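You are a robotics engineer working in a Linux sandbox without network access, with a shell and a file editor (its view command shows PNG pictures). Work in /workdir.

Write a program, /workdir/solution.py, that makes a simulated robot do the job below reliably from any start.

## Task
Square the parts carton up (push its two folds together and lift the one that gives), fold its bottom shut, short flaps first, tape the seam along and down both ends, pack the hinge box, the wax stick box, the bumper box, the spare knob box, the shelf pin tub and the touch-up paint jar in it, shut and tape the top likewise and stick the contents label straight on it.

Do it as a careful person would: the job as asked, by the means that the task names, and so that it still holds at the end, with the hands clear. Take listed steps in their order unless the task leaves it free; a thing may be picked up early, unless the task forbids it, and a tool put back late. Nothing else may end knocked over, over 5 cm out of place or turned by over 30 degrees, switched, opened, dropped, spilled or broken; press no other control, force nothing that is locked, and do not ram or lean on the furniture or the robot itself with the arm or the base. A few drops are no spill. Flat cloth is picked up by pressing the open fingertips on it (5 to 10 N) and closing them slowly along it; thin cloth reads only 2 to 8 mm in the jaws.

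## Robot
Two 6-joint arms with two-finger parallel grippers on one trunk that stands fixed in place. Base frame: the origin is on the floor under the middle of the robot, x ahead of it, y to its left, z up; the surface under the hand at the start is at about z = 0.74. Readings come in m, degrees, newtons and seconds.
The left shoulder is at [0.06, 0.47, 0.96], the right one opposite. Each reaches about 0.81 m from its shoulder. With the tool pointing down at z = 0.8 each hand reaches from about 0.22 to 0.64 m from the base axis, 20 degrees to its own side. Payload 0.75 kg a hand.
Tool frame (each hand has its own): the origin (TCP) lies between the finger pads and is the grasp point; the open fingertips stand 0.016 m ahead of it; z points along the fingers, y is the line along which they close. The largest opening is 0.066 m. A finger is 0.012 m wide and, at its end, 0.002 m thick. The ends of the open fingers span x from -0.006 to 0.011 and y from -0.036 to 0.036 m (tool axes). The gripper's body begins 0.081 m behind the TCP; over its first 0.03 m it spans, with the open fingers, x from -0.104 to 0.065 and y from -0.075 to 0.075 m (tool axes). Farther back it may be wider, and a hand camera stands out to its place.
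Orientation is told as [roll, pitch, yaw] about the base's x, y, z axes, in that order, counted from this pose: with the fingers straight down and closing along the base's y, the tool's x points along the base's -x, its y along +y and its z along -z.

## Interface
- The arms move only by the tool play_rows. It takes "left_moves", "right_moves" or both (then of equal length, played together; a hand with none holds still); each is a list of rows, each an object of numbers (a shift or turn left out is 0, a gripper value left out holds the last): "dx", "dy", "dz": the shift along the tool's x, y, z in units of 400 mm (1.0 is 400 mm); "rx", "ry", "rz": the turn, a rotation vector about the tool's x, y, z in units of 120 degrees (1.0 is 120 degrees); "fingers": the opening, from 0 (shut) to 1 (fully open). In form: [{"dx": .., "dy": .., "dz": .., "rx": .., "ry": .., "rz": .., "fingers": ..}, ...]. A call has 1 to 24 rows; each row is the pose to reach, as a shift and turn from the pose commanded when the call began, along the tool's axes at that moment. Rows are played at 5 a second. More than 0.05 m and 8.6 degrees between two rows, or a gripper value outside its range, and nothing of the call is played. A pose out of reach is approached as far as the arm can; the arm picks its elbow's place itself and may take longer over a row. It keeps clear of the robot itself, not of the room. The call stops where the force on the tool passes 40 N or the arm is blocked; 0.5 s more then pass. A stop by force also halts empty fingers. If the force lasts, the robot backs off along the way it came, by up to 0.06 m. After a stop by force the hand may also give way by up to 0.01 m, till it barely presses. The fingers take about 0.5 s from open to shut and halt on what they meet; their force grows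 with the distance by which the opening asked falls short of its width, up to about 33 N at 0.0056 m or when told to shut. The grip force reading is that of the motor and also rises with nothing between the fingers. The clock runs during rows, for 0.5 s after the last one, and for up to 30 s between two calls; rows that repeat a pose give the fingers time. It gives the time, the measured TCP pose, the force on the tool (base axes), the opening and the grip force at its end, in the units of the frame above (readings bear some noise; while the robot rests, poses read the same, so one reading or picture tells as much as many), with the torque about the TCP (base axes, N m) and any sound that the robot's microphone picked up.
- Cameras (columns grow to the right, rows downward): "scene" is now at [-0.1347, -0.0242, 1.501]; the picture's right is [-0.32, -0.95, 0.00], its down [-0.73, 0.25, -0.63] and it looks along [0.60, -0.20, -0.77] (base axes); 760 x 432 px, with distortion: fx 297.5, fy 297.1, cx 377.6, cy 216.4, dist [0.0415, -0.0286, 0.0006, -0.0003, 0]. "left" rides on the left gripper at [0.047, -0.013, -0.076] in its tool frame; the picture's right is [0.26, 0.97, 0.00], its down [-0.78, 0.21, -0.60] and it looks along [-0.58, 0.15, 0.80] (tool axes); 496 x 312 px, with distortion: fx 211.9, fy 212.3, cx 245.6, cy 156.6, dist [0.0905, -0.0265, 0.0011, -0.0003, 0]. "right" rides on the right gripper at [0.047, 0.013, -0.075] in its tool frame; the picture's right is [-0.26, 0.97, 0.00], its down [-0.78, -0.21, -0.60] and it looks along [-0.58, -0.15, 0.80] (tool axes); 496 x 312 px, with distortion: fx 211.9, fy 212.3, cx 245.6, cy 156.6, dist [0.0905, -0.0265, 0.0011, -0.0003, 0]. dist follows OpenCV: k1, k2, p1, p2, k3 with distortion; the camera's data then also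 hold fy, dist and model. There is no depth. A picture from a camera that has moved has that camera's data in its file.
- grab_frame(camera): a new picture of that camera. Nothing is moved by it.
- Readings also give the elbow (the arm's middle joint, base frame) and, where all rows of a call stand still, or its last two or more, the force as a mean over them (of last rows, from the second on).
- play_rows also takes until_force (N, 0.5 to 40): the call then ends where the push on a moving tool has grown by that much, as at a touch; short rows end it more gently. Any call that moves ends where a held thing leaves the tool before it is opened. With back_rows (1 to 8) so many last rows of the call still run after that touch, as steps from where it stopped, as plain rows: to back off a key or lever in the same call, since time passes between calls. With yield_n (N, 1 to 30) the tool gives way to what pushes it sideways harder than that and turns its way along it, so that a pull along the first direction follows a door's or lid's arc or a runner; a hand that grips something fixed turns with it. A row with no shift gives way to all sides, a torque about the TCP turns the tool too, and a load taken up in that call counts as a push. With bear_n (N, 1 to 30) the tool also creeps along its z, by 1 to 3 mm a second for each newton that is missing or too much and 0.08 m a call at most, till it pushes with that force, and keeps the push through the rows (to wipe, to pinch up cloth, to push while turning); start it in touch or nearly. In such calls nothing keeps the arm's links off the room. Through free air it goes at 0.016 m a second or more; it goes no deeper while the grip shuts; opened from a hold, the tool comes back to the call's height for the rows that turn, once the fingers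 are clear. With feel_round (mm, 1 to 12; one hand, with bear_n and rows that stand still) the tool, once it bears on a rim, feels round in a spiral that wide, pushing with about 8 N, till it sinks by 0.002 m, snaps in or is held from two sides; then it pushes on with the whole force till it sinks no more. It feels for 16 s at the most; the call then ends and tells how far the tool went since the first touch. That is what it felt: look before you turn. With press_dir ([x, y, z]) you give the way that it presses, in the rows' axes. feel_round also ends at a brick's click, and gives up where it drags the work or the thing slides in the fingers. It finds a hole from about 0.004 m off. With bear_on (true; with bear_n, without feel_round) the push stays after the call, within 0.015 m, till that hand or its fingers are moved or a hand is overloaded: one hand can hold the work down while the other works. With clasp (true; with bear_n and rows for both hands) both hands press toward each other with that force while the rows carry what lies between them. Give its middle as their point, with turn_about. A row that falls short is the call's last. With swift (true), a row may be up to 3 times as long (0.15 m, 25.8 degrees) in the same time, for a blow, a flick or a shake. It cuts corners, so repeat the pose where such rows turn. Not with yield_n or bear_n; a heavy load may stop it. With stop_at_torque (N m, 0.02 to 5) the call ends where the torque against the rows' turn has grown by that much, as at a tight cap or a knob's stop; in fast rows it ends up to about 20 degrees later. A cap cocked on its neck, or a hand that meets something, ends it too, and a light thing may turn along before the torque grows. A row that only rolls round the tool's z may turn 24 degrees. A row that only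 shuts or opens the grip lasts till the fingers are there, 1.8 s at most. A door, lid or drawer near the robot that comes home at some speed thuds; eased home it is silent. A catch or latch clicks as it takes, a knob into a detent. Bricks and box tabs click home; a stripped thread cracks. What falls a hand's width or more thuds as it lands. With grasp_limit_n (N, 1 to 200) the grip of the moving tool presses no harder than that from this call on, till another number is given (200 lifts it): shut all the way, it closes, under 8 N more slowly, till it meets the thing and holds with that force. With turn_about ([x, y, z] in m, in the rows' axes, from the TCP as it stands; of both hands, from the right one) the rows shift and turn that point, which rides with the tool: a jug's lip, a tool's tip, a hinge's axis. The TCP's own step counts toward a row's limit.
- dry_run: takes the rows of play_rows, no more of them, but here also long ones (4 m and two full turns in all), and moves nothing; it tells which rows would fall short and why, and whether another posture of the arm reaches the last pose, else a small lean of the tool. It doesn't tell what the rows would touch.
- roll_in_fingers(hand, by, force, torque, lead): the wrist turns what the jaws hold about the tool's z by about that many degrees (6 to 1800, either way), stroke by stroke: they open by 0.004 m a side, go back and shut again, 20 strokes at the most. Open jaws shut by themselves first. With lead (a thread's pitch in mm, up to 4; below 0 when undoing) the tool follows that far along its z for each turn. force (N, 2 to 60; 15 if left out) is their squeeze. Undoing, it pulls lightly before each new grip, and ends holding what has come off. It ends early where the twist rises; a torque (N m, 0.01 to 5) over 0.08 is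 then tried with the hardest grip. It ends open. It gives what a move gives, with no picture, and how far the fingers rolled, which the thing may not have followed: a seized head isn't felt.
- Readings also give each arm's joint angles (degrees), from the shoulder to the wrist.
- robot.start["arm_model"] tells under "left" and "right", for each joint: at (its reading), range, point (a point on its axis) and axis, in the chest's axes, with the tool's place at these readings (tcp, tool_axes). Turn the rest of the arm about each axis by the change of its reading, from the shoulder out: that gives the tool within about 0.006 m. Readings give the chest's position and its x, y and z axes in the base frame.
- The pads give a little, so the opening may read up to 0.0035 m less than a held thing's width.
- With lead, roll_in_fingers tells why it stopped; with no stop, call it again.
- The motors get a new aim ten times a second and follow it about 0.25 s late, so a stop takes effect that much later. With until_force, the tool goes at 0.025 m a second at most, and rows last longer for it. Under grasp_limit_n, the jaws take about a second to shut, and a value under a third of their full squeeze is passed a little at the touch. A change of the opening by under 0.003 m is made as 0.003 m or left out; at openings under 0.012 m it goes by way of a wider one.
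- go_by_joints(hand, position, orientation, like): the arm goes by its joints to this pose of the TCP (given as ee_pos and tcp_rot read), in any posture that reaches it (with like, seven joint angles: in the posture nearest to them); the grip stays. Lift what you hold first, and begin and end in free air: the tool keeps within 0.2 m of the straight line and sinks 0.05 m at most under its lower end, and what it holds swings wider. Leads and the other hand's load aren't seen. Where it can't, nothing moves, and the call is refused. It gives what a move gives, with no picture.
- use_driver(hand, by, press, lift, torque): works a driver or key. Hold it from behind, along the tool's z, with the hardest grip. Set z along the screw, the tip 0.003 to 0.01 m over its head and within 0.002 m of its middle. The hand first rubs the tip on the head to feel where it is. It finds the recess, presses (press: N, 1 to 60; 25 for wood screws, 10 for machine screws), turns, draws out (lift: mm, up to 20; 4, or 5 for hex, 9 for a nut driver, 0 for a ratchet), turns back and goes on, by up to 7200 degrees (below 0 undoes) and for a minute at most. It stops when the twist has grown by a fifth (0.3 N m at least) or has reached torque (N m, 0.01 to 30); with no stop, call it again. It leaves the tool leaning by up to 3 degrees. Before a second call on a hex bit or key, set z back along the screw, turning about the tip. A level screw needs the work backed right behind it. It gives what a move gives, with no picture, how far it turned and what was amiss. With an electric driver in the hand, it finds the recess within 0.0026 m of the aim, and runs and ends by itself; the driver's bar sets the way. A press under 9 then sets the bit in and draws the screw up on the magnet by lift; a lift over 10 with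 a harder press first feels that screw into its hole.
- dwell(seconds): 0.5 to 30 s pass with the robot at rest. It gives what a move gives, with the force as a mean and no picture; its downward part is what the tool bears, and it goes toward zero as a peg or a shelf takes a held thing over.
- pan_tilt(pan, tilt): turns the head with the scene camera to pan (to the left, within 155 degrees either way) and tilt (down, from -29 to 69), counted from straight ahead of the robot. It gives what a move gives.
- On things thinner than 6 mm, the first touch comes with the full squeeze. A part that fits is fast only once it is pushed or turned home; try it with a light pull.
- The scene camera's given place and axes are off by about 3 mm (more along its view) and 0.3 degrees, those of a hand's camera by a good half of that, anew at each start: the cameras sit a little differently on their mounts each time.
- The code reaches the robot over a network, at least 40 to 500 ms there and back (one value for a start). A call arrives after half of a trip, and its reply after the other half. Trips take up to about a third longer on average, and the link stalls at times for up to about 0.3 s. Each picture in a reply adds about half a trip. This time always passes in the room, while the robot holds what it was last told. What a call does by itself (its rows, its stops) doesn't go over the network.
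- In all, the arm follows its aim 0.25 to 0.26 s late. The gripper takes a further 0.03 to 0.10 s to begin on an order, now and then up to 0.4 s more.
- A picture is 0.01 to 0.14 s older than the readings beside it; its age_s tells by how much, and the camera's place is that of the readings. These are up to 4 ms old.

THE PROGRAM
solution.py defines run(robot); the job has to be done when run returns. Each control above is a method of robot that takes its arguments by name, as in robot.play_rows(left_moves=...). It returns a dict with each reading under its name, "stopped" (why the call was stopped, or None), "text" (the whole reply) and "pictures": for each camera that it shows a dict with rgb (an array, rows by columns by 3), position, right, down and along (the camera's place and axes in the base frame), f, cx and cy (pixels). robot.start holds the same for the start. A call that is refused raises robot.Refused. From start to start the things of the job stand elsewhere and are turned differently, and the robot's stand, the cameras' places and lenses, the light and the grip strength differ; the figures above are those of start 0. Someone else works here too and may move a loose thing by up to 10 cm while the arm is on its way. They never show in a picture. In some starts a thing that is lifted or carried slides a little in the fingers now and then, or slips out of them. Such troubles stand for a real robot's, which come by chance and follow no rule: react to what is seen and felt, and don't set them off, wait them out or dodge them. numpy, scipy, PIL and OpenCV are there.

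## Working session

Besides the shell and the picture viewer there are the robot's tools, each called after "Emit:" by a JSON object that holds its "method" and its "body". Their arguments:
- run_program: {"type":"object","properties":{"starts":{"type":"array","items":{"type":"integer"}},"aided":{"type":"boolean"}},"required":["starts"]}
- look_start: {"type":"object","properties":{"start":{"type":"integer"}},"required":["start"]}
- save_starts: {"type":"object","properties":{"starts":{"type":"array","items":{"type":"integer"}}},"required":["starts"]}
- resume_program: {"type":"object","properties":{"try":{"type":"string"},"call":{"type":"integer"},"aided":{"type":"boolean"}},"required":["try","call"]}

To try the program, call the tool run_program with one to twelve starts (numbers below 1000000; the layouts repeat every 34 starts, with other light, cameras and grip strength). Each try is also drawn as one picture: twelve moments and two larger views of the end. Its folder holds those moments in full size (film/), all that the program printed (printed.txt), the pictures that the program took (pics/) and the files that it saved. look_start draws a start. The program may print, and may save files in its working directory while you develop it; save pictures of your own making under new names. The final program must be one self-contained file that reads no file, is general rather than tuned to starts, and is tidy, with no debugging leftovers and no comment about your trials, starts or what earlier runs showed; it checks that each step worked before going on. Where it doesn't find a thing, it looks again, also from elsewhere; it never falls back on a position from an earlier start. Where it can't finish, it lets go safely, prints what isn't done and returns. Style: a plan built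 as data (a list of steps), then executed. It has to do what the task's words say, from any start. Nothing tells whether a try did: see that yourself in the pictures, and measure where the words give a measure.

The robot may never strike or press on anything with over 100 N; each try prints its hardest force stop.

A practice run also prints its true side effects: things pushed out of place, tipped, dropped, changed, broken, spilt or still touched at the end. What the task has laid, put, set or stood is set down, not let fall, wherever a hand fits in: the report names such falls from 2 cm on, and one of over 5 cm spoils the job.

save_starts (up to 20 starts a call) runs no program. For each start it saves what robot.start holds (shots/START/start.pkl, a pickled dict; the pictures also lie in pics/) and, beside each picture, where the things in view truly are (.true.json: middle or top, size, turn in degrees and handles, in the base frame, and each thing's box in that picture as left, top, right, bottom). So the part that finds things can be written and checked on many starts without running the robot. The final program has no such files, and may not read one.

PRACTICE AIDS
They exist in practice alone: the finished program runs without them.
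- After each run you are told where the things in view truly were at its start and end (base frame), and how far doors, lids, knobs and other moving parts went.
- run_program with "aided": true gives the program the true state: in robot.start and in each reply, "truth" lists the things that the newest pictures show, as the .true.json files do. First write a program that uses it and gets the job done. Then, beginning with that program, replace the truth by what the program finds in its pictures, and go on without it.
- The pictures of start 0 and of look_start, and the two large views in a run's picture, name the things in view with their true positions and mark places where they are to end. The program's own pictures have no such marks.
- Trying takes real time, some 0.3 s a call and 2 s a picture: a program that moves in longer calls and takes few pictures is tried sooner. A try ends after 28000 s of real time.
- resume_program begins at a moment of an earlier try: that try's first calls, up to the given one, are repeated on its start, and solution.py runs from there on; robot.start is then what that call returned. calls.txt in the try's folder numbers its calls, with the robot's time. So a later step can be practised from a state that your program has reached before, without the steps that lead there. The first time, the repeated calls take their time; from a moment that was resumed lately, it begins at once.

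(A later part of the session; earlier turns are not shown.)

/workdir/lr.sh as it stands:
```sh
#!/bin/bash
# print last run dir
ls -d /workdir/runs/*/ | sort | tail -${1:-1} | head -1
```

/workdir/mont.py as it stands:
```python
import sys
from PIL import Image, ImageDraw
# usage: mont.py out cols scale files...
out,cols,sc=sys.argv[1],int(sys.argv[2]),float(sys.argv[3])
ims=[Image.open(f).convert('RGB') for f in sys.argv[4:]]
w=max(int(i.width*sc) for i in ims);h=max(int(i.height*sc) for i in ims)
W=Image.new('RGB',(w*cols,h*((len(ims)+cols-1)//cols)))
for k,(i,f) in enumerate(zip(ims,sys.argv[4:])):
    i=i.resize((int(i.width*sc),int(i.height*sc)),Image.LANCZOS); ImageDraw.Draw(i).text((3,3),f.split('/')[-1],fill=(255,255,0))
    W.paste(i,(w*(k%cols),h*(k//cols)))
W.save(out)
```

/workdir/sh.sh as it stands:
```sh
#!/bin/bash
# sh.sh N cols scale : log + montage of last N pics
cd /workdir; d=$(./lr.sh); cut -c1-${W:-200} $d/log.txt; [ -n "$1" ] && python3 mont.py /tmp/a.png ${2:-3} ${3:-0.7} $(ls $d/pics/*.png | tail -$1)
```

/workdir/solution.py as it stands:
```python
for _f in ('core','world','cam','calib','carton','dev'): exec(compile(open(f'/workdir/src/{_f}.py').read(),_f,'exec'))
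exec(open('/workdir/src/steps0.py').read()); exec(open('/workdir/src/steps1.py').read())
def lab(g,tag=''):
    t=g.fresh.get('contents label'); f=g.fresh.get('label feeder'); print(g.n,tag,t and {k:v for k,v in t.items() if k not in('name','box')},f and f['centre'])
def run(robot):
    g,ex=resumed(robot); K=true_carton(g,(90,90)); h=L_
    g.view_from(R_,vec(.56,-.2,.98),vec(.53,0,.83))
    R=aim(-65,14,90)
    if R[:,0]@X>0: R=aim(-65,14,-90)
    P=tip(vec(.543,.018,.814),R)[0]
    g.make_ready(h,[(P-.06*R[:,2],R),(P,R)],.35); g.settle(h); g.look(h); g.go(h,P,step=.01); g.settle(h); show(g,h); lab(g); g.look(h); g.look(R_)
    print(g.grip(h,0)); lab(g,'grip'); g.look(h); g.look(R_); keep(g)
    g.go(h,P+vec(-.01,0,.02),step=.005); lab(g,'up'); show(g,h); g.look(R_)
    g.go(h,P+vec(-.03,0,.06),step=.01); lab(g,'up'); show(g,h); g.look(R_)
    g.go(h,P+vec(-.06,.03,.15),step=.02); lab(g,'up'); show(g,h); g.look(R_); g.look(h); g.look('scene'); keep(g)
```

```bash
cd /workdir; cat src/dev.py src/steps0.py src/steps1.py
```

```text
import builtins, pickle, os, json, glob, time
np.set_printoptions(precision=4, suppress=True, linewidth=170)
_log = open('log.txt', 'w')
def print(*a, **k): builtins.print(*a, **k, file=_log, flush=True)
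TRUTH = {}
_call = Rig.call
def _dev_call(self, name, **kw):
    self.n = getattr(self, 'n', 0) + 1
    r = _call(self, name, **kw)
    self.fresh = {t['name'].replace('parts carton ', ''): t for t in r.get('truth', []) or []}
    TRUTH.update(self.fresh)
    if 'left_ee_pos' in r:
        odd = [l for l in r["text"].split("\n") if not l.startswith(("time_s", "left_", "right_", "chest", "head", "left joints", "right joints", "truth", "stops so far"))]
        if odd: print("   >>", self.n, [o[:150] for o in odd])
    return r
Rig.call = _dev_call
def carton(g, tag=''):
    T = g.fresh; s = f'#{g.n} {tag} '
    if 'parts carton' in T: t = T['parts carton']; s += f"C{t['centre']} y{t['yaw']:.0f} t{t['tilt']} "
    for n, t in sorted(T.items(), key=lambda a: a[0].split()[1:]):
        if 'now' in t and (abs(t['now']) > 2.5 or 'wall' in n) and not (n == 'back wall' and 'left wall' in T): s += ''.join(w[0] for w in n.split()[:2]) + f"={t['now']:.0f} "
    print(s)
def show(g, h, tag=''):
    a = g.arm[h]
    print(f"#{g.n} {tag} {h[0]} p{a.pose[0].round(3)} e{((a.pose[0] - a.target[0]) * 1000).round(0)} dq{np.degrees(a.q - a.goal).round(1)} F{a.force.round(0)} o{a.opening}")
def start_id(robot):
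    return int(os.getcwd().split('start')[-1].split('_')[0]) if 'start' in os.getcwd() else int(os.environ.get('START', 0))
def dev_rig(robot):
    g = Planner(robot); g.n = 0
    g.fresh = {t['name'].replace('parts carton ', ''): t for t in robot.start.get('truth', [])}; TRUTH.update(g.fresh)
    f = f'/workdir/cache/cal{start_id(robot)}.pkl'
    if os.path.exists(f): fit = pickle.load(open(f, 'rb'))
    else:
        fit = calibrate(g); pickle.dump(fit, open(f, 'wb')); print({k: v for k, v in fit.items() if k != 'offset'}, {h: np.degrees(v).round(2) for h, v in fit['offset'].items()})
    use_calibration(g, fit); g.mark = fit['mark']
    return g
def keep(g, **extra):
    """state for resume_program"""
    st = {h: (a.sent, a.goal, a.trim, a.load) for h, a in g.arm.items()}; extra['_push'] = {h: a.push for h, a in g.arm.items()}; extra['_world'] = (g.things, g.held)
    if g.reply['time_s'] < 0: return
    extra['_reply'] = {k: v for k, v in g.reply.items() if k != 'pictures'}; extra['_truth'] = dict(TRUTH); extra['_fresh'] = dict(g.fresh)
    pickle.dump((st, extra, g.n), open(f"/workdir/cache/st{start_id(None)}_{g.reply['time_s']:.1f}.pkl", 'wb')); print('KEEP call', g.n, 'time', g.reply['time_s'], [k for k in extra if k[0] != '_'])
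def resumed(robot):
    g = dev_rig(robot); t = robot.start['time_s']
    fs = sorted((round(abs(float(f.split('_')[-1][:-4]) - t) * 2), -os.path.getmtime(f), f) for f in glob.glob(f"/workdir/cache/st{start_id(None)}_*.pkl"))
    if not fs or fs[0][0] > 1: print('no kept state', t); return g, {}
    st, extra, g.n = pickle.load(open(fs[0][2], 'rb')); TRUTH.update({**extra.get('_truth', {}), **g.fresh})
    for h, a in g.arm.items(): a.sent, a.goal, a.trim, a.load = st[h]
    for h, f in extra.get('_push', {}).items(): g.arm[h].push = f
    if '_world' in extra: g.things, g.held = extra['_world']
    if '_reply' not in extra and g.fresh: extra.update(_reply={k: v for k, v in robot.start.items() if k != 'pictures'}, _truth=dict(TRUTH), _fresh=dict(g.fresh)); pickle.dump((st, extra, g.n), open(fs[0][2], 'wb'))
    return g, extra
def flat_frame():
    """A = middle of left fold on the table, u = along walls to the right fold, a = toward the top flaps"""
    f = TRUTH['front bottom flap']; u = -unit(f['axis']); a = unit(np.cross(Z, u))
    m = np.array(f['pivot']) + 0.051 * a; m[2] = TABLE
    return m - 0.12 * u, u, a
def devpick(g, h, n, s):
    t=TRUTH[n]; c=np.array(t['centre']); c[2]=max(c[2],0.759)
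    az=azimuth(c-SHOULDER[h]); yaw=az+wrap(t['yaw']-az,180) if 'box' in n else az
    for tilt in range(0,50,5):
        R=rot(np.cross(heading(az),Z),tilt)@rot(Z,yaw)@DOWN
        try:
            if min(joint_margin(ik(h,c+d*Z,R)) for d in (0,0.08))>8: break
        except Trouble: pass
    g.swing({h:(c+0.08*Z,R)},{h:1}); g.settle(h); g.go(h,c,step=0.015); g.settle(h)
    print(n, g.grip(h,0)); g.go(h,c+0.08*Z)
    R2=rot(Z,-yaw if 'box' in n else -az)@R; p=vec(*s,c[2])
    g.swing({h:(p+0.08*Z,R2)}); g.settle(h); g.go(h,p,step=0.015); g.grip(h,1); g.go(h,p+0.08*Z); print(TRUTH[n]['centre'])
def watch(g, n=8, dt=0.5):
    for k in range(n): g.call('dwell', seconds=dt); carton(g, f"t={g.reply['time_s']:.1f}")
def keepview(g, cam, name):
    v = g.look(cam); pickle.dump(v.__dict__, open(f'view_{name}.pkl', 'wb')); return v
ROLLER = vec(0.2355, -0.0348, 0)
def gun_axes(s, lean):
    c, sn = np.cos(np.radians(lean)), np.sin(np.radians(lean))
    ex = -(c * Z + sn * s); ey = -(c * s - sn * Z)
    return np.column_stack([ex, ey, np.cross(ex, ey)])
def gun_tool(grip, roller, s, lean):
    G = gun_axes(s, lean); return roller + G @ (grip[0] - ROLLER), G @ grip[1]
def gun_state(g, grip, tag=''):
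    p, R = g.pose('right'); G = R @ grip[1].T; o = p - G @ grip[0]; t = g.fresh.get('red tape gun')
    s = f"#{g.n} {tag} roller{(o + G @ ROLLER).round(3)} e{((p - g.target('right')[0]) * 1000).round(0)} dq{np.degrees(g.arm['right'].q - g.arm['right'].goal).round(1)} F{g.arm['right'].force.round(0)} o{g.arm['right'].opening}"
    if t: s += f" slip h{(G.T @ (t['handles'][0] - o) * 1000).round(0)} c{((G.T @ (t['centre'] - o) - [.0934, .017, 0]) * 1000).round(0)} tilt {t['tilt']} vs {np.degrees(np.arccos(G[2,2])):.1f}"
    print(s)
def dev_take_gun(g, beta, at=0.05, depth=0.006):
    h = 'right'; grip = (vec(at, 0, -depth), aim(0, 90 - beta, 180))
    for k in range(2):
        t = TRUTH['red tape gun']; G = rot(Z, t['yaw']); P = t['handles'][0] + G @ grip[0]; R = G @ grip[1]
        g.make_ready(h, [(P + 0.08 * Z, R), (P, R)], 0.62); g.look(h)
    g.settle(h); g.go(h, P + 0.04 * Z); g.settle(h); g.go(h, P, step=0.015); print('grip', g.grip(h, 0)); gun_state(g, grip)
    g.arm[h].load = (5.5, grip[1].T @ (vec(0.11, 0.01, 0) - grip[0]))
    return grip, (P, R)
def fork(u, down, side=1):
    z = -np.cos(np.radians(down)) * u - np.sin(np.radians(down)) * Z
    n = np.cross(np.cross(z, Z), z); return frame(z, side * n), unit(n)
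def box_truth(g):
    """centre, u (left->right wall), a (bottom->top), m (front->back wall) from whatever is in view"""
    T = g.fresh; th = np.radians(next((T[n]['now'] if n != 'back wall' else 180 - T[n]['now'] for n in ('left wall', 'right wall', 'back wall') if n in T), 90))
    e = 0.1725 * vec(np.cos(th), 0, np.sin(th)); P, Q = [], []
    mid = {'front': -e / 2, 'back': e / 2, 'left': vec(-0.1225, 0, 0), 'right': vec(0.1225, 0, 0)}
    for n, t in T.items():
        w = n.split()
        if n == 'parts carton': P.append(mid['front']); Q.append(t['centre'])
        elif w[-1] == 'wall': P.append(mid[w[0]]); Q.append(t['centre'])
        elif w[-1] == 'flap': P.append(mid[w[0]] + vec(0, (0.051 if w[0] in ('front', 'back') else 0.047) * (1 if w[1] == 'top' else -1), 0)); Q.append(t['pivot'])
    P, Q = np.array(P), np.array(Q); r, res = Rotation.align_vectors(Q - Q.mean(0), P - P.mean(0)); R = r.as_matrix()
    c = Q.mean(0) - R @ P.mean(0); print(f'   box c{c.round(3)} u{R[:,0].round(2)} a{R[:,1].round(2)} th{np.degrees(th):.0f} n{len(P)} res{res*1000:.1f}')
    return c, R[:, 0], R[:, 1], R[:, 2]
def true_carton(g, flaps=(0, 0), rim=0.051):
    g.look('scene'); c, u, a, m = box_truth(g); T = g.fresh
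    th = next((T[n]['now'] if n != 'back wall' else 180 - T[n]['now'] for n in ('left wall', 'right wall', 'back wall') if n in T), 90)
    K = Carton(c + rim * Z, u, flaps, (90 - th) * np.sign(np.cross(Z, u) @ m)); g.things['carton'] = K.blocks(); return K
_follow = Rig.follow
def _dev_follow(self, paths, *a, **k):
    n = len(next(iter(paths.values()))); gap = 1
    for i in range(n):
        B = [self.balls(h, paths[h][i] if h in paths else None) for h in HANDS]; gap = min(gap, gap_between(*B))
    m = min(joint_margin(q) for p in paths.values() for q in p)
    if gap < 0.012 or m < 4:
        s = f'   !! call {self.n + 1} gap {gap * 1000:.0f} margin {m:.0f}'; print(s)
        if self.reply['time_s'] < 0: builtins.print(s)
    return _follow(self, paths, *a, **k)
Rig.follow = _dev_follow
L_, R_ = 'left', 'right'
def square(g, A, u, top=138, side=1):
    B = A + 0.24 * u
    stop = aim(azimuth(u) + 15, 48, -90)
    def radial(th): return np.cos(np.radians(th)) * u + np.sin(np.radians(th)) * Z
    def poke(th, push, down=45, press=0.0, lift=0.0):
        R = aim(azimuth(-u), down, side * 28)
        low = R[:, 1] * -np.sign(R[:, 1] @ (Z - u))
        edge = B + 0.004 * Z + (0.17 - press) * radial(th) - push * u + lift * Z
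        return edge + 0.006 * R[:, 0] - 0.034 * low - 0.016 * R[:, 2], R
    g.swing({L_: tip(A - 0.015 * u + 0.04 * Z, stop), R_: poke(2, -0.015, lift=0.04)}, {L_: 0, R_: 1})
    g.trace({L_: [tip(A - 0.014 * u - 0.001 * Z, stop)], R_: [poke(2, -0.014, lift=-0.003)]}, step=0.015)
    g.trace({L_: [tip(A + 0.006 * u - 0.001 * Z, stop)], R_: [poke(2, 0.012, lift=-0.003)]}, step=0.006); show(g, L_); show(g, R_); carton(g)
    g.trace({R_: [poke(8, 0.012), poke(14, 0.012), poke(20, 0.008)]}, step=0.01); show(g, R_); carton(g)
    g.trace({R_: [poke(th, 0.004, np.interp(th, [40, 80], [45, 80])) for th in range(30, 81, 10)]}, step=0.015); show(g, R_); carton(g); g.look('scene')
    g.go(R_, *poke(85, 0.0, 88, lift=-0.002)); show(g, R_); carton(g); g.look('scene')
    g.trace({L_: [tip(A - 0.04 * u + 0.02 * Z, stop), tip(A - 0.15 * u + 0.2 * Z, stop)]}); show(g, R_); carton(g)
    for ths in ((95, 105), (115, 125), (top,)):
        g.trace({R_: [poke(th, 0, 88, lift=-0.002) for th in ths]}, step=0.015); show(g, R_); carton(g)
    g.look('scene'); watch(g, 1, 1)
    g.trace({R_: [poke(th, 0, 88, lift=np.interp(th, [100, 130], [0.004, 0])) for th in range(130, 99, -10)] + [poke(95, 0, 88, lift=0.05)]}, step=0.015); show(g, R_); carton(g); g.look('scene')
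def clasp_pose(c, u, side_axis, spread_axis, sign, gap, lean=25):
    """sign +1: left hand (points along u). side_axis: the way the fingers lean"""
    z = np.cos(np.radians(lean)) * sign * u + np.sin(np.radians(lean)) * side_axis
    R = frame(z, spread_axis)
    if R[:, 0] @ side_axis < 0: R = frame(z, -spread_axis)
    return tip(c - sign * (0.1245 + gap) * u + 0.006 * R[:, 0], R)
def prepare(g, h, poses, fingers=None):
    found = postures_for(h, poses); now = g.arm[h].goal
    m, path = max(found, key=lambda f: min(f[0], 12) - np.abs(f[1][0] - now).sum())
    print('  prepare', h, [round(f[0]) for f in found], np.degrees(path[0]).round())
    if fingers is not None: g.grip(h, fingers, 2)
    t = g.reply['time_s']; g.by_joints(h, path[0]); show(g, h, f"dt={g.reply['time_s'] - t:.1f}")
def flip90(g, c, u, a, to, squeeze=0.013):
    def both(c, T, gap): return {L_: [clasp_pose(c, u, T @ a, T @ Z, 1, gap)], R_: [clasp_pose(c, u, T @ a, T @ Z, -1, gap)]}
    I = np.eye(3); c = c + 0.01 * Z
    ways = {L_: [], R_: []}
    for ph in range(0, 91, 10):
        T = rot(np.cross(Z, a), ph); k = ph / 90; s, co = np.sin(np.radians(ph)), np.cos(np.radians(ph))
        p = c * (1 - k) + to * k; p[2] = TABLE + 0.098 * co + 0.136 * s + 0.025
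        for h, w in both(p, T, -squeeze).items(): ways[h] += w
    for h in HANDS: prepare(g, h, both(c + 0.16 * Z, I, 0.05)[h] + both(c, I, 0.025)[h] + ways[h], 1)
    g.trace(both(c, I, 0.025)); g.settle(L_); g.settle(R_)
    g.trace(both(c, I, -squeeze), step=0.01); show(g, L_); show(g, R_); carton(g); g.look('scene')
    for k in range(0, 10, 2):
        g.trace({h: w[k:k + 2] for h, w in ways.items()}, step=0.012, turn=4); box_truth(g)
        if (g.pose(R_)[0] - g.target(R_)[0]) @ u < 0.004:
            print('lost'); g.trace({h: [(g.target(h)[0] + s * 0.05 * u, g.target(h)[1])] for h, s in ((L_, -1), (R_, 1))}); g.look('scene'); return False
    g.look('scene')
    p[2] = TABLE + 0.136 - 0.002
    g.trace(both(p, T, -squeeze), step=0.006); show(g, L_); show(g, R_); carton(g)
    g.trace(both(p, T, 0.03), step=0.015); carton(g); g.look('scene'); box_truth(g); return True
def pinch_flip(g, c, u, a, to, yaw, th=85):
    h = L_; local = vec(0.085 * np.cos(np.radians(th)) - 0.07, -0.111, 0.086); C0 = np.column_stack([u, a, Z])
    z = unit(vec(1, 1, 0)); Rl = frame(z, Z)
    if Rl[1, 0] < 0: Rl = frame(z, -Z)
    def pose(c, C, back=0): return c + C @ (local - back * z), C @ Rl
    way = []
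    for ph in range(0, 91, 10):
        k = ph / 90; s, co = np.sin(np.radians(ph)), np.cos(np.radians(ph))
        p = c * (1 - k) + to * k; p[2] = TABLE + 0.089 * co + 0.136 * s + 0.04
        way.append(pose(p, rot(Z, yaw * k) @ rot(np.cross(Z, a), ph) @ C0))
    start = pose(c, C0, 0.07)
    prepare(g, h, [(start[0] + 0.08 * Z, start[1]), start, pose(c, C0)] + way, 0.6)
    g.go(h, *start); g.settle(h); g.go(h, *pose(c, C0), step=0.015); g.settle(h); carton(g); print('grip', g.grip(h, 0)); carton(g); g.look('scene')
    for k in range(0, 10, 2):
        g.trace({h: way[k:k + 2]}, step=0.02); show(g, h); box_truth(g); carton(g)
    g.look('scene')
    for dz in (-0.015, -0.015, -0.012): g.shift(h, dz * Z); show(g, h); box_truth(g); carton(g)
    g.look('scene')
def flap_tip(hinge, inward, th, r=0.065, off=0.004):
    t = np.radians(th); return hinge + r * (np.cos(t) * Z + np.sin(t) * inward) + off * (np.sin(t) * Z - np.cos(t) * inward)
def flap_way(K, kind, side, R, angles, radius, moment, shift=0.0):
    hinge, inward = K.hinge(kind, side); way = []
    hinge = hinge + shift * (K.along if kind == 'long' else K.across)
    for a in angles:
        r = radius(a); p = on_flap(hinge, inward, a, r, 0.006)
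        way.append((*tip(p, R), (on_flap(hinge, inward, a, r, -0.994) - p) * moment(a) / r))
    return way
def square_by_pinch(g, K):
    hinge, inward = K.hinge('short', 1); w0 = np.cross(inward, Z); corner = hinge + 0.085 * w0
    def pinch(shear, back=0):
        w = rot(Z, -shear) @ K.across; z = unit(-Z + 0.3 * w); R = frame(z, np.cross(Z, w))
        if R[:, 0] @ w > 0: R = frame(z, -np.cross(Z, w))
        return corner - 0.095 * w + 0.07 * Z - back * z, R
    g.make_ready(R_, [pinch(K.shear, 0.05), pinch(K.shear), pinch(-4)], 0.5)
    g.settle(R_); g.go(R_, *pinch(K.shear), step=0.015); g.settle(R_); print(g.grip(R_, 0)); carton(g)
    g.go(R_, *pinch(-4), step=0.01); carton(g)
    g.grip(L_, 0.5); p, R = g.target(L_); g.go(L_, p - 0.04 * R[:, 2] + 0.04 * Z); carton(g)
    g.grip(R_, 0.6); g.go(R_, *pinch(-4, 0.05)); carton(g)
def gun_balls(grip):
    b = [(x, 0, 0, 0.018) for x in np.linspace(-0.05, 0.08, 6)] + [(0.1326 + 0.028 * np.cos(a), 0.0264 + 0.028 * np.sin(a), 0, 0.032) for a in np.arange(6) * np.pi / 3]
    b += [(0.2376, -0.0348, z, 0.0125) for z in (-0.016, 0, 0.016)] + [(0.2, -0.02, 0, 0.02)]
    b = np.array(b); b[:, :3] = (b[:, :3] - grip[0]) @ grip[1]; return b
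def hold_flaps(g, K, at=-0.07, force=14, down=50, roll=0):
    R = aim(azimuth(K.along), down, roll)
    way = [(*tip(K.at(at, 0, h), R), -f * Z) for h, f in ((0.085, 0), (0.05, 0), (0.03, 3), (0.004, force))]
    g.make_ready(L_, way, 1); g.settle(L_); g.trace({L_: way[1:]}, step=0.012); show(g, L_); carton(g)
def true_grip(g, grip):
    """tool pose in the gun frame, from truth"""
    t = g.fresh.get('red tape gun')
    if not t: return grip
    p, R = g.pose(R_); G = R @ grip[1].T; d = G.T @ (np.array(t['centre']) - t['handles'][0])
    G = G @ rot(Y, -np.degrees(np.arctan2(d[2], d[0])))
    o = (np.array(t['handles'][0]) + t['centre'] - G @ vec(.0934, .017, 0)) / 2
    new = G.T @ (p - o), G.T @ R; new[0][1] = 0
    print('  grip', new[0].round(4), 'beta', np.degrees(np.arcsin(new[1][0, 2])).round(1)); return new
def gun_true(g, K, grip):
    """roller (along, across, up) in the carton frame and lean, from truth"""
    t = g.fresh.get('red tape gun')
    if not t: return 'no truth'
    p, R = g.pose(R_); G = R @ grip[1].T; d = unit(np.array(t['centre']) - t['handles'][0]); d0 = G @ unit(vec(.0934, .017, 0))
    G = Rotation.align_vectors([d], [d0])[0].as_matrix() @ G
    r = np.array(t['centre']) + G @ (ROLLER - [.0934, .017, 0]) - K.middle
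    return f"r({r @ K.along * 1000:.0f},{r @ K.across * 1000:.0f},{r[2] * 1000:.0f}) lean {np.degrees(np.arctan2(G[:, 0] @ K.along, -G[2, 0])):.0f} e{((p - g.target(R_)[0]) @ np.column_stack([K.along, K.across, Z]) * 1000).round(0)} F{(g.arm[R_].force @ np.column_stack([K.along, K.across, Z])).round(0)} o{g.arm[R_].opening}"
def side_hold(g, K, force=16, at=-0.06, across=0.055):
    R = aim(azimuth(K.along) - 62, 45, 0)
    way = [(*tip(K.at(at, across + o, h), R), -f * Z) for o, h, f in ((0.02, 0.04, 0), (0, 0.015, 0), (0, 0.004, force))]
    g.make_ready(L_, way, 1); g.settle(L_); g.trace({L_: way[1:]}, step=0.012); show(g, L_); carton(g)
def top_picture(g, K, name='top.png'):
    v = g.look('scene'); xs = np.arange(-.16, .16, .0005); cs = np.arange(-.1, .1, .0005)
    P = K.middle + xs[None, :, None] * K.along + cs[::-1, None, None] * K.across + .002 * Z
    im = v.sample(v.rgb, v.project(P)).copy(); cv2.imwrite(name, im[..., ::-1])
```

```bash
cd /workdir; cat src/cam.py src/calib.py; cat mock.py
```

```text
# ---------------------------------------------------------------- cameras

class View:
    """A picture with its camera model."""

    def __init__(self, picture):
        self.rgb = np.ascontiguousarray(picture["rgb"])
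        self.height, self.width = self.rgb.shape[:2]
        self.p = np.array(picture["position"], float)
        u, _, vt = np.linalg.svd(np.column_stack([picture["right"], picture["down"], picture["along"]]))
        self.R = u @ vt
        self.f = vec(picture["f"], picture.get("fy", picture["f"]))
        self.centre = vec(picture["cx"], picture["cy"])
        self.dist = np.array(picture.get("dist", np.zeros(5)), float)

    def carry(self, old, new):
        """Move the camera with its hand from one tool pose to another."""
        R = new[1] @ old[1].T
        self.p, self.R = new[0] + R @ (self.p - old[0]), R @ self.R

    def adjusted(self, fix):
        """The camera pose after a small shift (mm) and turn (degrees) on its mount."""
        return self.p + self.R @ fix[:3] / 1000, self.R @ turned(fix[3:])

    def _distort(self, x, y):
        k1, k2, p1, p2, k3 = self.dist
        r = np.minimum(x * x + y * y, 2.6)
        g = 1 + r * (k1 + r * (k2 + r * k3))
        return np.stack([x * g + 2 * p1 * x * y + p2 * (r + 2 * x * x),
                         y * g + p1 * (r + 2 * y * y) + 2 * p2 * x * y], -1)

    def project(self, points):
        c = (np.asarray(points, float) - self.p) @ self.R
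        depth = np.maximum(c[..., 2], 1e-3)
        x, y = np.clip(c[..., 0] / depth, -4, 4), np.clip(c[..., 1] / depth, -4, 4)
        return np.where(c[..., 2:] > 0.01, self._distort(x, y) * self.f + self.centre, -1000.0)

    def local_rays(self, pixels):
        wanted = (np.asarray(pixels, float) - self.centre) / self.f
        n = wanted.copy()
        for _ in range(10):
            n = n + wanted - self._distort(n[..., 0], n[..., 1])
        return np.concatenate([n, np.ones_like(n[..., :1])], -1)

    def rays(self, pixels):
        return self.local_rays(pixels) @ self.R.T

    def on_plane(self, pixels, z):
        d = self.rays(pixels)
        return self.p + d * ((z - self.p[2]) / d[..., 2:])

    def shows(self, pixels, margin=2):
        return np.all((pixels > margin) & (pixels < vec(self.width, self.height) - 1 - margin), -1)

    def sample(self, image, pixels):
        shape = pixels.shape[:-1]
        grid = np.clip(pixels, -10, 3000).astype(np.float32).reshape(shape[0], -1, 2)
        return cv2.remap(image, grid[..., 0], grid[..., 1], cv2.INTER_LINEAR).reshape(shape + image.shape[2:])

    def top_view(self, image, xs, ys, z=TABLE):
        """The image laid on a level plane; rows follow xs, columns ys."""
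        x, y = np.meshgrid(xs, ys, indexing="ij")
        return self.sample(image, self.project(np.stack([x, y, np.full_like(x, z)], -1)))


# ---------------------------------------------------------------- calibration on the taped rectangle

MARK = vec(0.328, 0.438)


def blueness(view):
    rgb = view.rgb.astype(np.float32) + 6
    return cv2.GaussianBlur(np.log(rgb[..., 2] / rgb[..., 0]), (0, 0), 0.6)


def find_mark(view):
    """Middle of the blue rectangle on the bench, from a picture that shows most of it."""
    xs, ys = np.arange(0.0, 0.95, 0.003), np.arange(-0.9, 0.25, 0.003)
    top = view.top_view(blueness(view), xs, ys)
    half = np.round(MARK / 0.006).astype(int)
    template = np.zeros(2 * half + 1, np.float32)
    template[[0, -1], :] = template[:, [0, -1]] = 1
    ridges = [np.clip(np.minimum(top - np.roll(top, 6, axis), top - np.roll(top, -6, axis)), 0, 0.8) for axis in (0, 1)]
    score = cv2.filter2D(np.maximum(*ridges), -1, template / template.sum())
    i, j = np.unravel_index(score.argmax(), score.shape)
    if score[i, j] < 0.15:
        raise Trouble("the marked work place is not in view")
    return vec(xs[i], ys[j])


def tape_sightings(view, mark, reach):
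    """Rays to the middle line of the rectangle's tape, each with the outward normal of its side."""
    across = np.arange(-reach - 0.014, reach + 0.014, 0.0005)
    blue, bright = blueness(view), view.rgb.astype(np.float32).sum(2)
    rays, normals = [], []
    for normal, along in ((X, Y), (-X, Y), (Y, X), (-Y, X)):
        middle = np.r_[mark, TABLE] + normal * np.r_[MARK / 2, 0]
        points = middle + np.linspace(-0.46, 0.46, 26)[:, None] * along * np.r_[MARK, 0]
        pixels = view.project(points[:, None] + across[:, None] * normal)
        for point, b, light, seen in zip(points, view.sample(blue, pixels), view.sample(bright, pixels), view.shows(pixels)):
            if seen.sum() < 44:
                continue
            peak = np.argmax(np.where(seen & (light > 150), b, -9))
            base = np.percentile(b[seen], 25)
            level = (b[peak] + base) / 2
            low = high = peak
            while low > 0 and b[low] > level:
                low -= 1
            while high < len(b) - 1 and b[high] > level:
                high += 1
            if b[peak] - base < 0.7 or low < 6 or high > len(b) - 7 or not seen[[low - 6, high + 6]].all():
                continue
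            if max(b[low - 6], b[high + 6]) > base + 0.4:
                continue
            start = across[low] + 0.0005 * (level - b[low]) / (b[low + 1] - b[low])
            end = across[high] - 0.0005 * (level - b[high]) / (b[high - 1] - b[high])
            if 0.008 < end - start < 0.018:
                rays.append(view.local_rays(view.project(point + normal * (start + end) / 2)))
                normals.append(normal[:2])
    return np.reshape(rays, (-1, 3)), np.reshape(normals, (-1, 2))


def tape_misfit(pose, f, mark, rays, normals):
    """Distances in pixels between the sightings and the rectangle."""
    d = rays @ pose[1].T
    t = (TABLE - pose[0][2]) / d[:, 2]
    off = ((pose[0][:2] + d[:, :2] * t[:, None] - mark) * normals).sum(1) - np.abs(normals) @ MARK / 2
    return off / t * f / np.hypot(1, (d[:, :2] * normals).sum(1) / d[:, 2])


def fit_calibration(shots, mark):
    """Joint offsets, camera mount errors and the rectangle's middle that explain the shots (camera, view, joints)."""
    slot = {"left": 0, "right": 6, "scene": 12}
    spread = np.r_[[1.0, 1.0, 1.0, 3.0, 3.0, 3.0] * 2, [2.0] * 3, [0.15] * 3, [2.0] * 3, [0.15] * 3,
                   [3.0] * 3, [0.3] * 3, 30, 30]
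    given = [(view.p, view.R) for _, view, _ in shots]

    def place(x, k):
        camera, view, q = shots[k]
        view.p, view.R = given[k]
        if camera in HANDS:
            view.carry(fk(camera, q), fk(camera, q + np.radians(x[slot[camera]:][:6])))
        view.p, view.R = view.adjusted(x[12 + slot[camera]:][:6])
        return view

    def misfit(x, seen):
        parts = []
        for k in range(len(shots)):
            view = place(x, k)
            parts.append(tape_misfit((view.p, view.R), view.f[0], mark + x[30:] / 1000, *seen[k]))
        return np.concatenate(parts + [0.6 * x / spread])

    x = np.zeros(32)
    for reach, scale in ((0.06, 6.0), (0.03, 2.0), (0.012, 0.6), (0.008, 0.4)):
        seen = [tape_sightings(place(x, k), mark + x[30:] / 1000, reach) for k in range(len(shots))]
        x = least_squares(misfit, x, args=(seen,), loss="cauchy", f_scale=scale, x_scale=spread, max_nfev=25).x
    good = np.split(np.abs(misfit(x, seen)[:-32]) < 0.8, np.cumsum([len(s[0]) for s in seen])[:-1])
    for (_, view, _), pose in zip(shots, given):
        view.p, view.R = pose
    return {"offset": {hand: np.radians(x[slot[hand]:][:6]) for hand in HANDS},
            "fix": {camera: x[12 + slot[camera]:][:6] for camera in slot},
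            "mark": mark + x[30:] / 1000,
            "support": {camera: sum(g.sum() > 12 for g, shot in zip(good, shots) if shot[0] == camera) for camera in slot}}


REST = {"left": (vec(0.30, 0.42, 1.05), DOWN), "right": (vec(0.26, -0.66, 1.10), DOWN)}
CALIBRATION_POSES = {
    "left": [((0.51, 0.0, 0.95), (-40, 50, 80)), ((0.28, -0.09, 0.95), (-50, 60, 90)), ((0.32, 0.09, 0.95), (-180, 70, -90)),
             ((0.29, -0.12, 0.95), (-10, 20, 110)), ((0.36, -0.05, 0.98), (-130, 20, -110)),
             ((0.33, -0.03, 0.97), (-80, 40, -110)), ((0.28, -0.11, 0.96), (-100, 70, -110))],
    "right": [((0.27, -0.59, 0.96), (130, 70, 40)), ((0.49, -0.56, 0.96), (90, 40, 30)), ((0.28, -0.26, 0.96), (170, 80, 110)),
              ((0.29, -0.57, 1.03), (60, 40, 110)), ((0.29, -0.44, 1.0), (-50, 40, -100)),
              ((0.51, -0.16, 0.96), (-20, 90, 60)), ((0.46, -0.28, 0.97), (110, 40, -120))]}


def calibrate(rig):
    """Find the joint offsets and camera mounts from views of the rectangle; returns its middle."""
    rig.swing(REST, {"left": 1, "right": 1})
    rig.call("pan_tilt", pan=-20, tilt=52)
    shots = [("scene", rig.look("scene"), None)]
    mark = find_mark(shots[0][1])
    for hand in HANDS:
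        for p, angles in CALIBRATION_POSES[hand]:
            rig.swing({hand: (vec(*p), aim(*angles))})
            rig.call("dwell", seconds=0.5)
            shots.append((hand, rig.look(hand), rig.arm[hand].q))
        rig.swing({hand: REST[hand]})
    return fit_calibration(shots, mark)


def use_calibration(rig, fit):
    rig.camera_fix = fit["fix"]
    for hand, arm in rig.arm.items():
        arm.goal = arm.goal + fit["offset"][hand] - arm.offset
        arm.offset = fit["offset"][hand]
"""kinematic dry check of solution.py: python3 mock.py [start [kept time]]"""
import sys,pickle,json,os,runpy,copy,glob
exec(open('/workdir/src/core.py').read())
class Mock:
    class Refused(Exception): pass
    def __init__(s,n,t=None):
        s.start=pickle.load(open(f'/workdir/shots/{n}/start.pkl','rb')); s.pics=s.start['pictures']
        s.start['truth']=[t for c in('scene','left','right') for t in json.load(open(f'/workdir/shots/{n}/pics/000_{c}.true.json'))['things']]
        s.start['truth'].append({'name': 'red tape gun', 'centre': [0.494, -0.681, 0.769], 'yaw': 10.0, 'tilt': 0,'handles': [[0.405, -0.714, 0.769]]})
        gun=s.start['truth'][-1]
        if t:
            ex=pickle.load(open(f'/workdir/cache/st{n}_{t}.pkl','rb'))[1]; s.start.update(ex['_reply']); s.start['truth']=list({'red tape gun':gun,**ex['_truth'],**ex['_fresh']}.values())
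        s.r=dict(s.start); s.r['text']='time_s'; s.r['stopped']=None; A={h:Arm(h,s.r) for h in HANDS}; s.P={h:A[h].reading for h in A}; s.Q={h:A[h].angles for h in A}; s.n=0
        if t:
            for h,x in pickle.load(open(f'/workdir/cache/st{n}_{t}.pkl','rb'))[0].items(): s.P[h]=x[0]
        s.r['time_s']=-1.0
    def put(s,h):
        q=np.degrees(s.Q[h])*JOINT_SIGN[h]
        s.r[h+'_ee_pos']=s.P[h][0];s.r[h+'_tcp_rot']=Rotation.from_matrix(s.P[h][1]@DOWN.T).as_euler('xyz',degrees=True);s.r[h+'_joint angles']=np.insert(q,2,0)
    def play_rows(s,**k):
        s.n+=1
        for h in SHOULDER:
            p0,R0=s.P[h]
            for row in k.get(h+'_moves',[]):
                p=p0+R0@vec(*[row.get(a,0) for a in('dx','dy','dz')])*.4;R=R0@turned(vec(*[row.get(a,0) for a in('rx','ry','rz')])*120)
                q=ik(h,p,R,s.Q[h])
                if (q<JOINT_RANGE[:,0]).any() or (q>JOINT_RANGE[:,1]).any() or np.abs(q-s.Q[h]).max()>0.6: print('MOCK: bad row call',s.n,h,p,np.degrees(q).round())
                s.P[h]=p,R;s.Q[h]=q
            s.put(h)
        return dict(s.r)
    def go_by_joints(s,hand,position,orientation,like):
        s.n+=1; s.Q[hand]=np.radians(np.delete(like,2))*JOINT_SIGN[hand]; s.P[hand]=vec(*position),Rotation.from_euler('xyz',orientation,degrees=True).as_matrix()@DOWN; s.put(hand); return dict(s.r)
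    def __getattr__(s,n):
        def f(**k): s.n+=1; return dict(s.r)
        return f
os.makedirs('/tmp/mock',exist_ok=True);os.chdir('/tmp/mock');n=int(sys.argv[1]) if len(sys.argv)>1 else 0;os.environ['START']=str(n)
runpy.run_path('/workdir/solution.py')['run'](Mock(n,sys.argv[2] if len(sys.argv)>2 else None));print('mock ok')
```

View /workdir/start0/pics/000_scene.png

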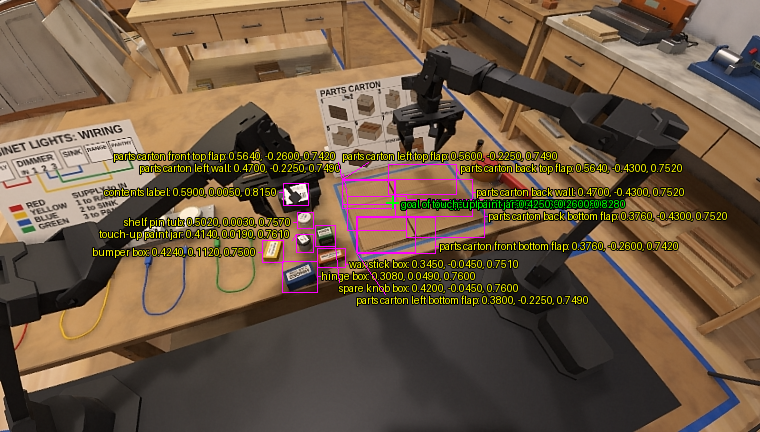

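```bash
cd /workdir; sed -i 's/    g.view_from(R_,vec(.56,-.2,.98),vec(.53,0,.83))/    g.view_from(R_,vec(.50,-.25,1.03),vec(.53,0,.83))/' solution.py; python3 mock.py 0 732.4; cat /tmp/mock/log.txt | tail -20
```

```text
mock ok
   box c[ 0.382 -0.116  0.876] u[ 0.56 -0.83  0.  ] a[ 0.  0. -1.] th89 n12 res3.3
#101  l p[0.537 0.032 0.82 ] e[ 0. -0.  2.] dq[ 0.  -0.2  0.  -0.   0.   0. ] F[-1.  0.  1.] o0.0659
101  {'centre': [0.59, 0.005, 0.815], 'size': [0.076, 0.114, 0.0], 'yaw': -90.0, 'tilt': 0, 'foot_top_z': [0.814, 0.816]} [0.616, 0.005, 0.777]
0.0659
104 grip {'centre': [0.59, 0.005, 0.815], 'size': [0.076, 0.114, 0.0], 'yaw': -90.0, 'tilt': 0, 'foot_top_z': [0.814, 0.816]} [0.616, 0.005, 0.777]
107 up {'centre': [0.59, 0.005, 0.815], 'size': [0.076, 0.114, 0.0], 'yaw': -90.0, 'tilt': 0, 'foot_top_z': [0.814, 0.816]} [0.616, 0.005, 0.777]
#107  l p[0.527 0.032 0.839] e[0. 0. 1.] dq[ 0.  -0.1  0.  -0.   0.   0. ] F[-1.  0.  1.] o0.0659
109 up {'centre': [0.59, 0.005, 0.815], 'size': [0.076, 0.114, 0.0], 'yaw': -90.0, 'tilt': 0, 'foot_top_z': [0.814, 0.816]} [0.616, 0.005, 0.777]
#109  l p[0.507 0.032 0.878] e[0. 0. 1.] dq[ 0. -0.  0. -0.  0.  0.] F[-1.  0.  1.] o0.0659
111 up {'centre': [0.59, 0.005, 0.815], 'size': [0.076, 0.114, 0.0], 'yaw': -90.0, 'tilt': 0, 'foot_top_z': [0.814, 0.816]} [0.616, 0.005, 0.777]
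#111  l p[0.477 0.062 0.966] e[ 0. -0. -1.] dq[ 0.   0.2 -0.  -0.   0.   0. ] F[-1.  0.  1.] o0.0659
```

Emit:
{"method": "resume_program", "body": {"try": "054_start0", "call": 337, "aided": true}}

```text
start 0: the program ran to its end; ended at 764 s after 27 calls; force stops 0; side effects: spares label is still touched; picture: runs/055_start0/film.png
truly, at the start (base frame, m): hinge box middle [0.308, 0.049, 0.76], turned 97.0 degrees; parts carton inside top [0.425, -0.26, 0.828], turned -90.0 degrees; wax stick box middle [0.345, -0.045, 0.751], turned -89.0 degrees; bumper box middle [0.424, 0.112, 0.75], turned 159.0 degrees; spare knob box middle [0.42, -0.045, 0.76], turned -89.0 degrees; shelf pin tub middle [0.502, 0.003, 0.757], turned 146.0 degrees; touch-up paint jar middle [0.414, 0.019, 0.761], turned -159.0 degrees; contents label middle [0.59, 0.005, 0.815], turned -90.0 degrees; parts carton front bottom flap middle [0.376, -0.26, 0.742], turned to 0.0 degrees (shut 90.0, open 0.0); parts carton left bottom flap middle [0.38, -0.225, 0.749], turned to 0.0 degrees (shut 90.0, open 0.0); parts carton back bottom flap middle [0.376, -0.43, 0.752], turned to 0.0 degrees (shut 90.0, open 0.0); parts carton left wall middle [0.47, -0.225, 0.749], turned to 2.0 degrees (shut 90.0, open 0.0); parts carton back wall middle [0.47, -0.43, 0.752], turned to 178.0 degrees (shut 90.0, open 0.0); parts carton left top flap middle [0.56, -0.225, 0.749], turned to 0.0 degrees (shut 90.0, open 0.0); parts carton front top flap middle [0.564, -0.26, 0.742], turned to 0.0 degrees (shut 90.0, open 0.0); parts carton back top flap middle [0.564, -0.43, 0.752], turned to 0.0 degrees (shut 90.0, open 0.0)
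truly, at the end (base frame, m): parts carton middle [0.309, -0.164, 0.876], turned -56.0 degrees; hinge box middle [0.361, 0.094, 0.76], turned 98.0 degrees; parts carton inside top [0.381, -0.115, 0.921], turned -56.0 degrees; wax stick box middle [0.393, 0.407, 0.751], turned 1.0 degrees; bumper box middle [0.358, 0.311, 0.75], turned -179.0 degrees; spare knob box middle [0.355, 0.499, 0.76], turned 0.0 degrees; shelf pin tub middle [0.456, 0.499, 0.757], turned -165.0 degrees; touch-up paint jar middle [0.446, 0.31, 0.761], turned -106.0 degrees; contents label middle [0.526, 0.043, 0.936], turned -92.0 degrees; parts carton right bottom flap middle [0.426, -0.18, 0.923], turned to 90.0 degrees (shut 90.0, open 0.0); parts carton right wall middle [0.451, -0.216, 0.876], turned to 89.3 degrees (shut 90.0, open 0.0); parts carton back bottom flap middle [0.418, -0.092, 0.927], turned to 90.3 degrees (shut 90.0, open 0.0); parts carton back wall middle [0.454, -0.068, 0.876], turned to 90.7 degrees (shut 90.0, open 0.0); parts carton front bottom flap middle [0.345, -0.14, 0.927], turned to 90.2 degrees (shut 90.0, open 0.0); parts carton left bottom flap middle [0.337, -0.051, 0.923], turned to 90.0 degrees (shut 90.0, open 0.0); parts carton left wall middle [0.313, -0.015, 0.876], turned to 89.3 degrees (shut 90.0, open 0.0)
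truly, parts that move: parts carton front bottom flap turns from 90 (shut) to 0 (open) degrees: 0 at the start, 0 to 90.2 on the way, 90.2 at the end; parts carton left bottom flap turns from 90 (shut) to 0 (open) degrees: 0 at the start, 0 to 90 on the way, 90 at the end; parts carton back bottom flap turns from 90 (shut) to 0 (open) degrees: 0 at the start, 0 to 90.3 on the way, 90.3 at the end; parts carton left wall turns from 90 (shut) to 0 (open) degrees: 2 at the start, 2 to 89.3 on the way, 89.3 at the end; parts carton back wall turns from 90 (shut) to 0 (open) degrees: 178 at the start, 90.7 to 178 on the way, 90.7 at the end; parts carton left top flap turns from 90 (shut) to 0 (open) degrees: 0 at the start, 0 to 0 on the way, -0 at the end; parts carton front top flap turns from 90 (shut) to 0 (open) degrees: 0 at the start, 0 to 1.2 on the way, 1.2 at the end; parts carton back top flap turns from 90 (shut) to 0 (open) degrees: 0 at the start, 0 to 1.3 on the way, 1.3 at the end
```

```bash
cd /workdir; W=170 ./sh.sh 9 3 1.0; ls runs/055_start0/pics | tail -12
```

```text
   box c[ 0.382 -0.116  0.876] u[ 0.56 -0.83  0.  ] a[ 0.  0. -1.] th89 n6 res1.7
#99  l p[0.536 0.032 0.817] e[-1. -0. -1.] dq[-0.1  0.1  0.1 -0.2 -0.   0.1] F[-4.  3.  1.] o0.0233
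99  {'centre': [0.59, 0.005, 0.815], 'size': [0.076, 0.114, 0.0], 'yaw': -90.0, 'tilt': 0, 'foot_top_z': [0.814, 0.816]} [0.616, 0.005, 0.777]
0.0
102 grip {'centre': [0.59, 0.005, 0.818], 'size': [0.076, 0.114, 0.0], 'yaw': -90.0, 'tilt': 0, 'foot_top_z': [0.815, 0.822]} [0.616, 0.005, 0.777]
KEEP call 104 time 757.0 []
105 up {'centre': [0.579, 0.005, 0.826], 'size': [0.076, 0.114, 0.0], 'yaw': -90.0, 'tilt': 10, 'foot_top_z': [0.815, 0.836]} [0.616, 0.005, 0.777]
#105  l p[0.525 0.032 0.832] e[-1. -0. -6.] dq[-0.1  0.6 -0.1  0.  -0.   0.1] F[-4.  2.  0.] o0.0
107 up {'centre': [0.557, 0.011, 0.847], 'size': [0.076, 0.114, 0.0], 'yaw': -92.0, 'tilt': 31, 'foot_top_z': [0.818, 0.876]} [0.616, 0.005, 0.777]
#107  l p[0.506 0.032 0.872] e[-0.  0. -6.] dq[ 0.   0.6 -0.  -0.2  0.2  0.2] F[ 2. -3. -2.] o0.0
109 up {'centre': [0.526, 0.043, 0.936], 'size': [0.076, 0.114, 0.0], 'yaw': -92.0, 'tilt': 32, 'foot_top_z': [0.906, 0.965]} None
#109  l p[0.476 0.064 0.962] e[-1.  2. -6.] dq[ 0.1  0.3  0.5 -0.3 -0.   0.5] F[-0.  1. -5.] o0.0
KEEP call 112 time 763.4 []
418_right.json
418_right.png
420_right.json
420_right.png
422_right.json
422_right.png
424_right.json
424_right.png
425_left.json
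425_left.png
426_scene.json
426_scene.png
```

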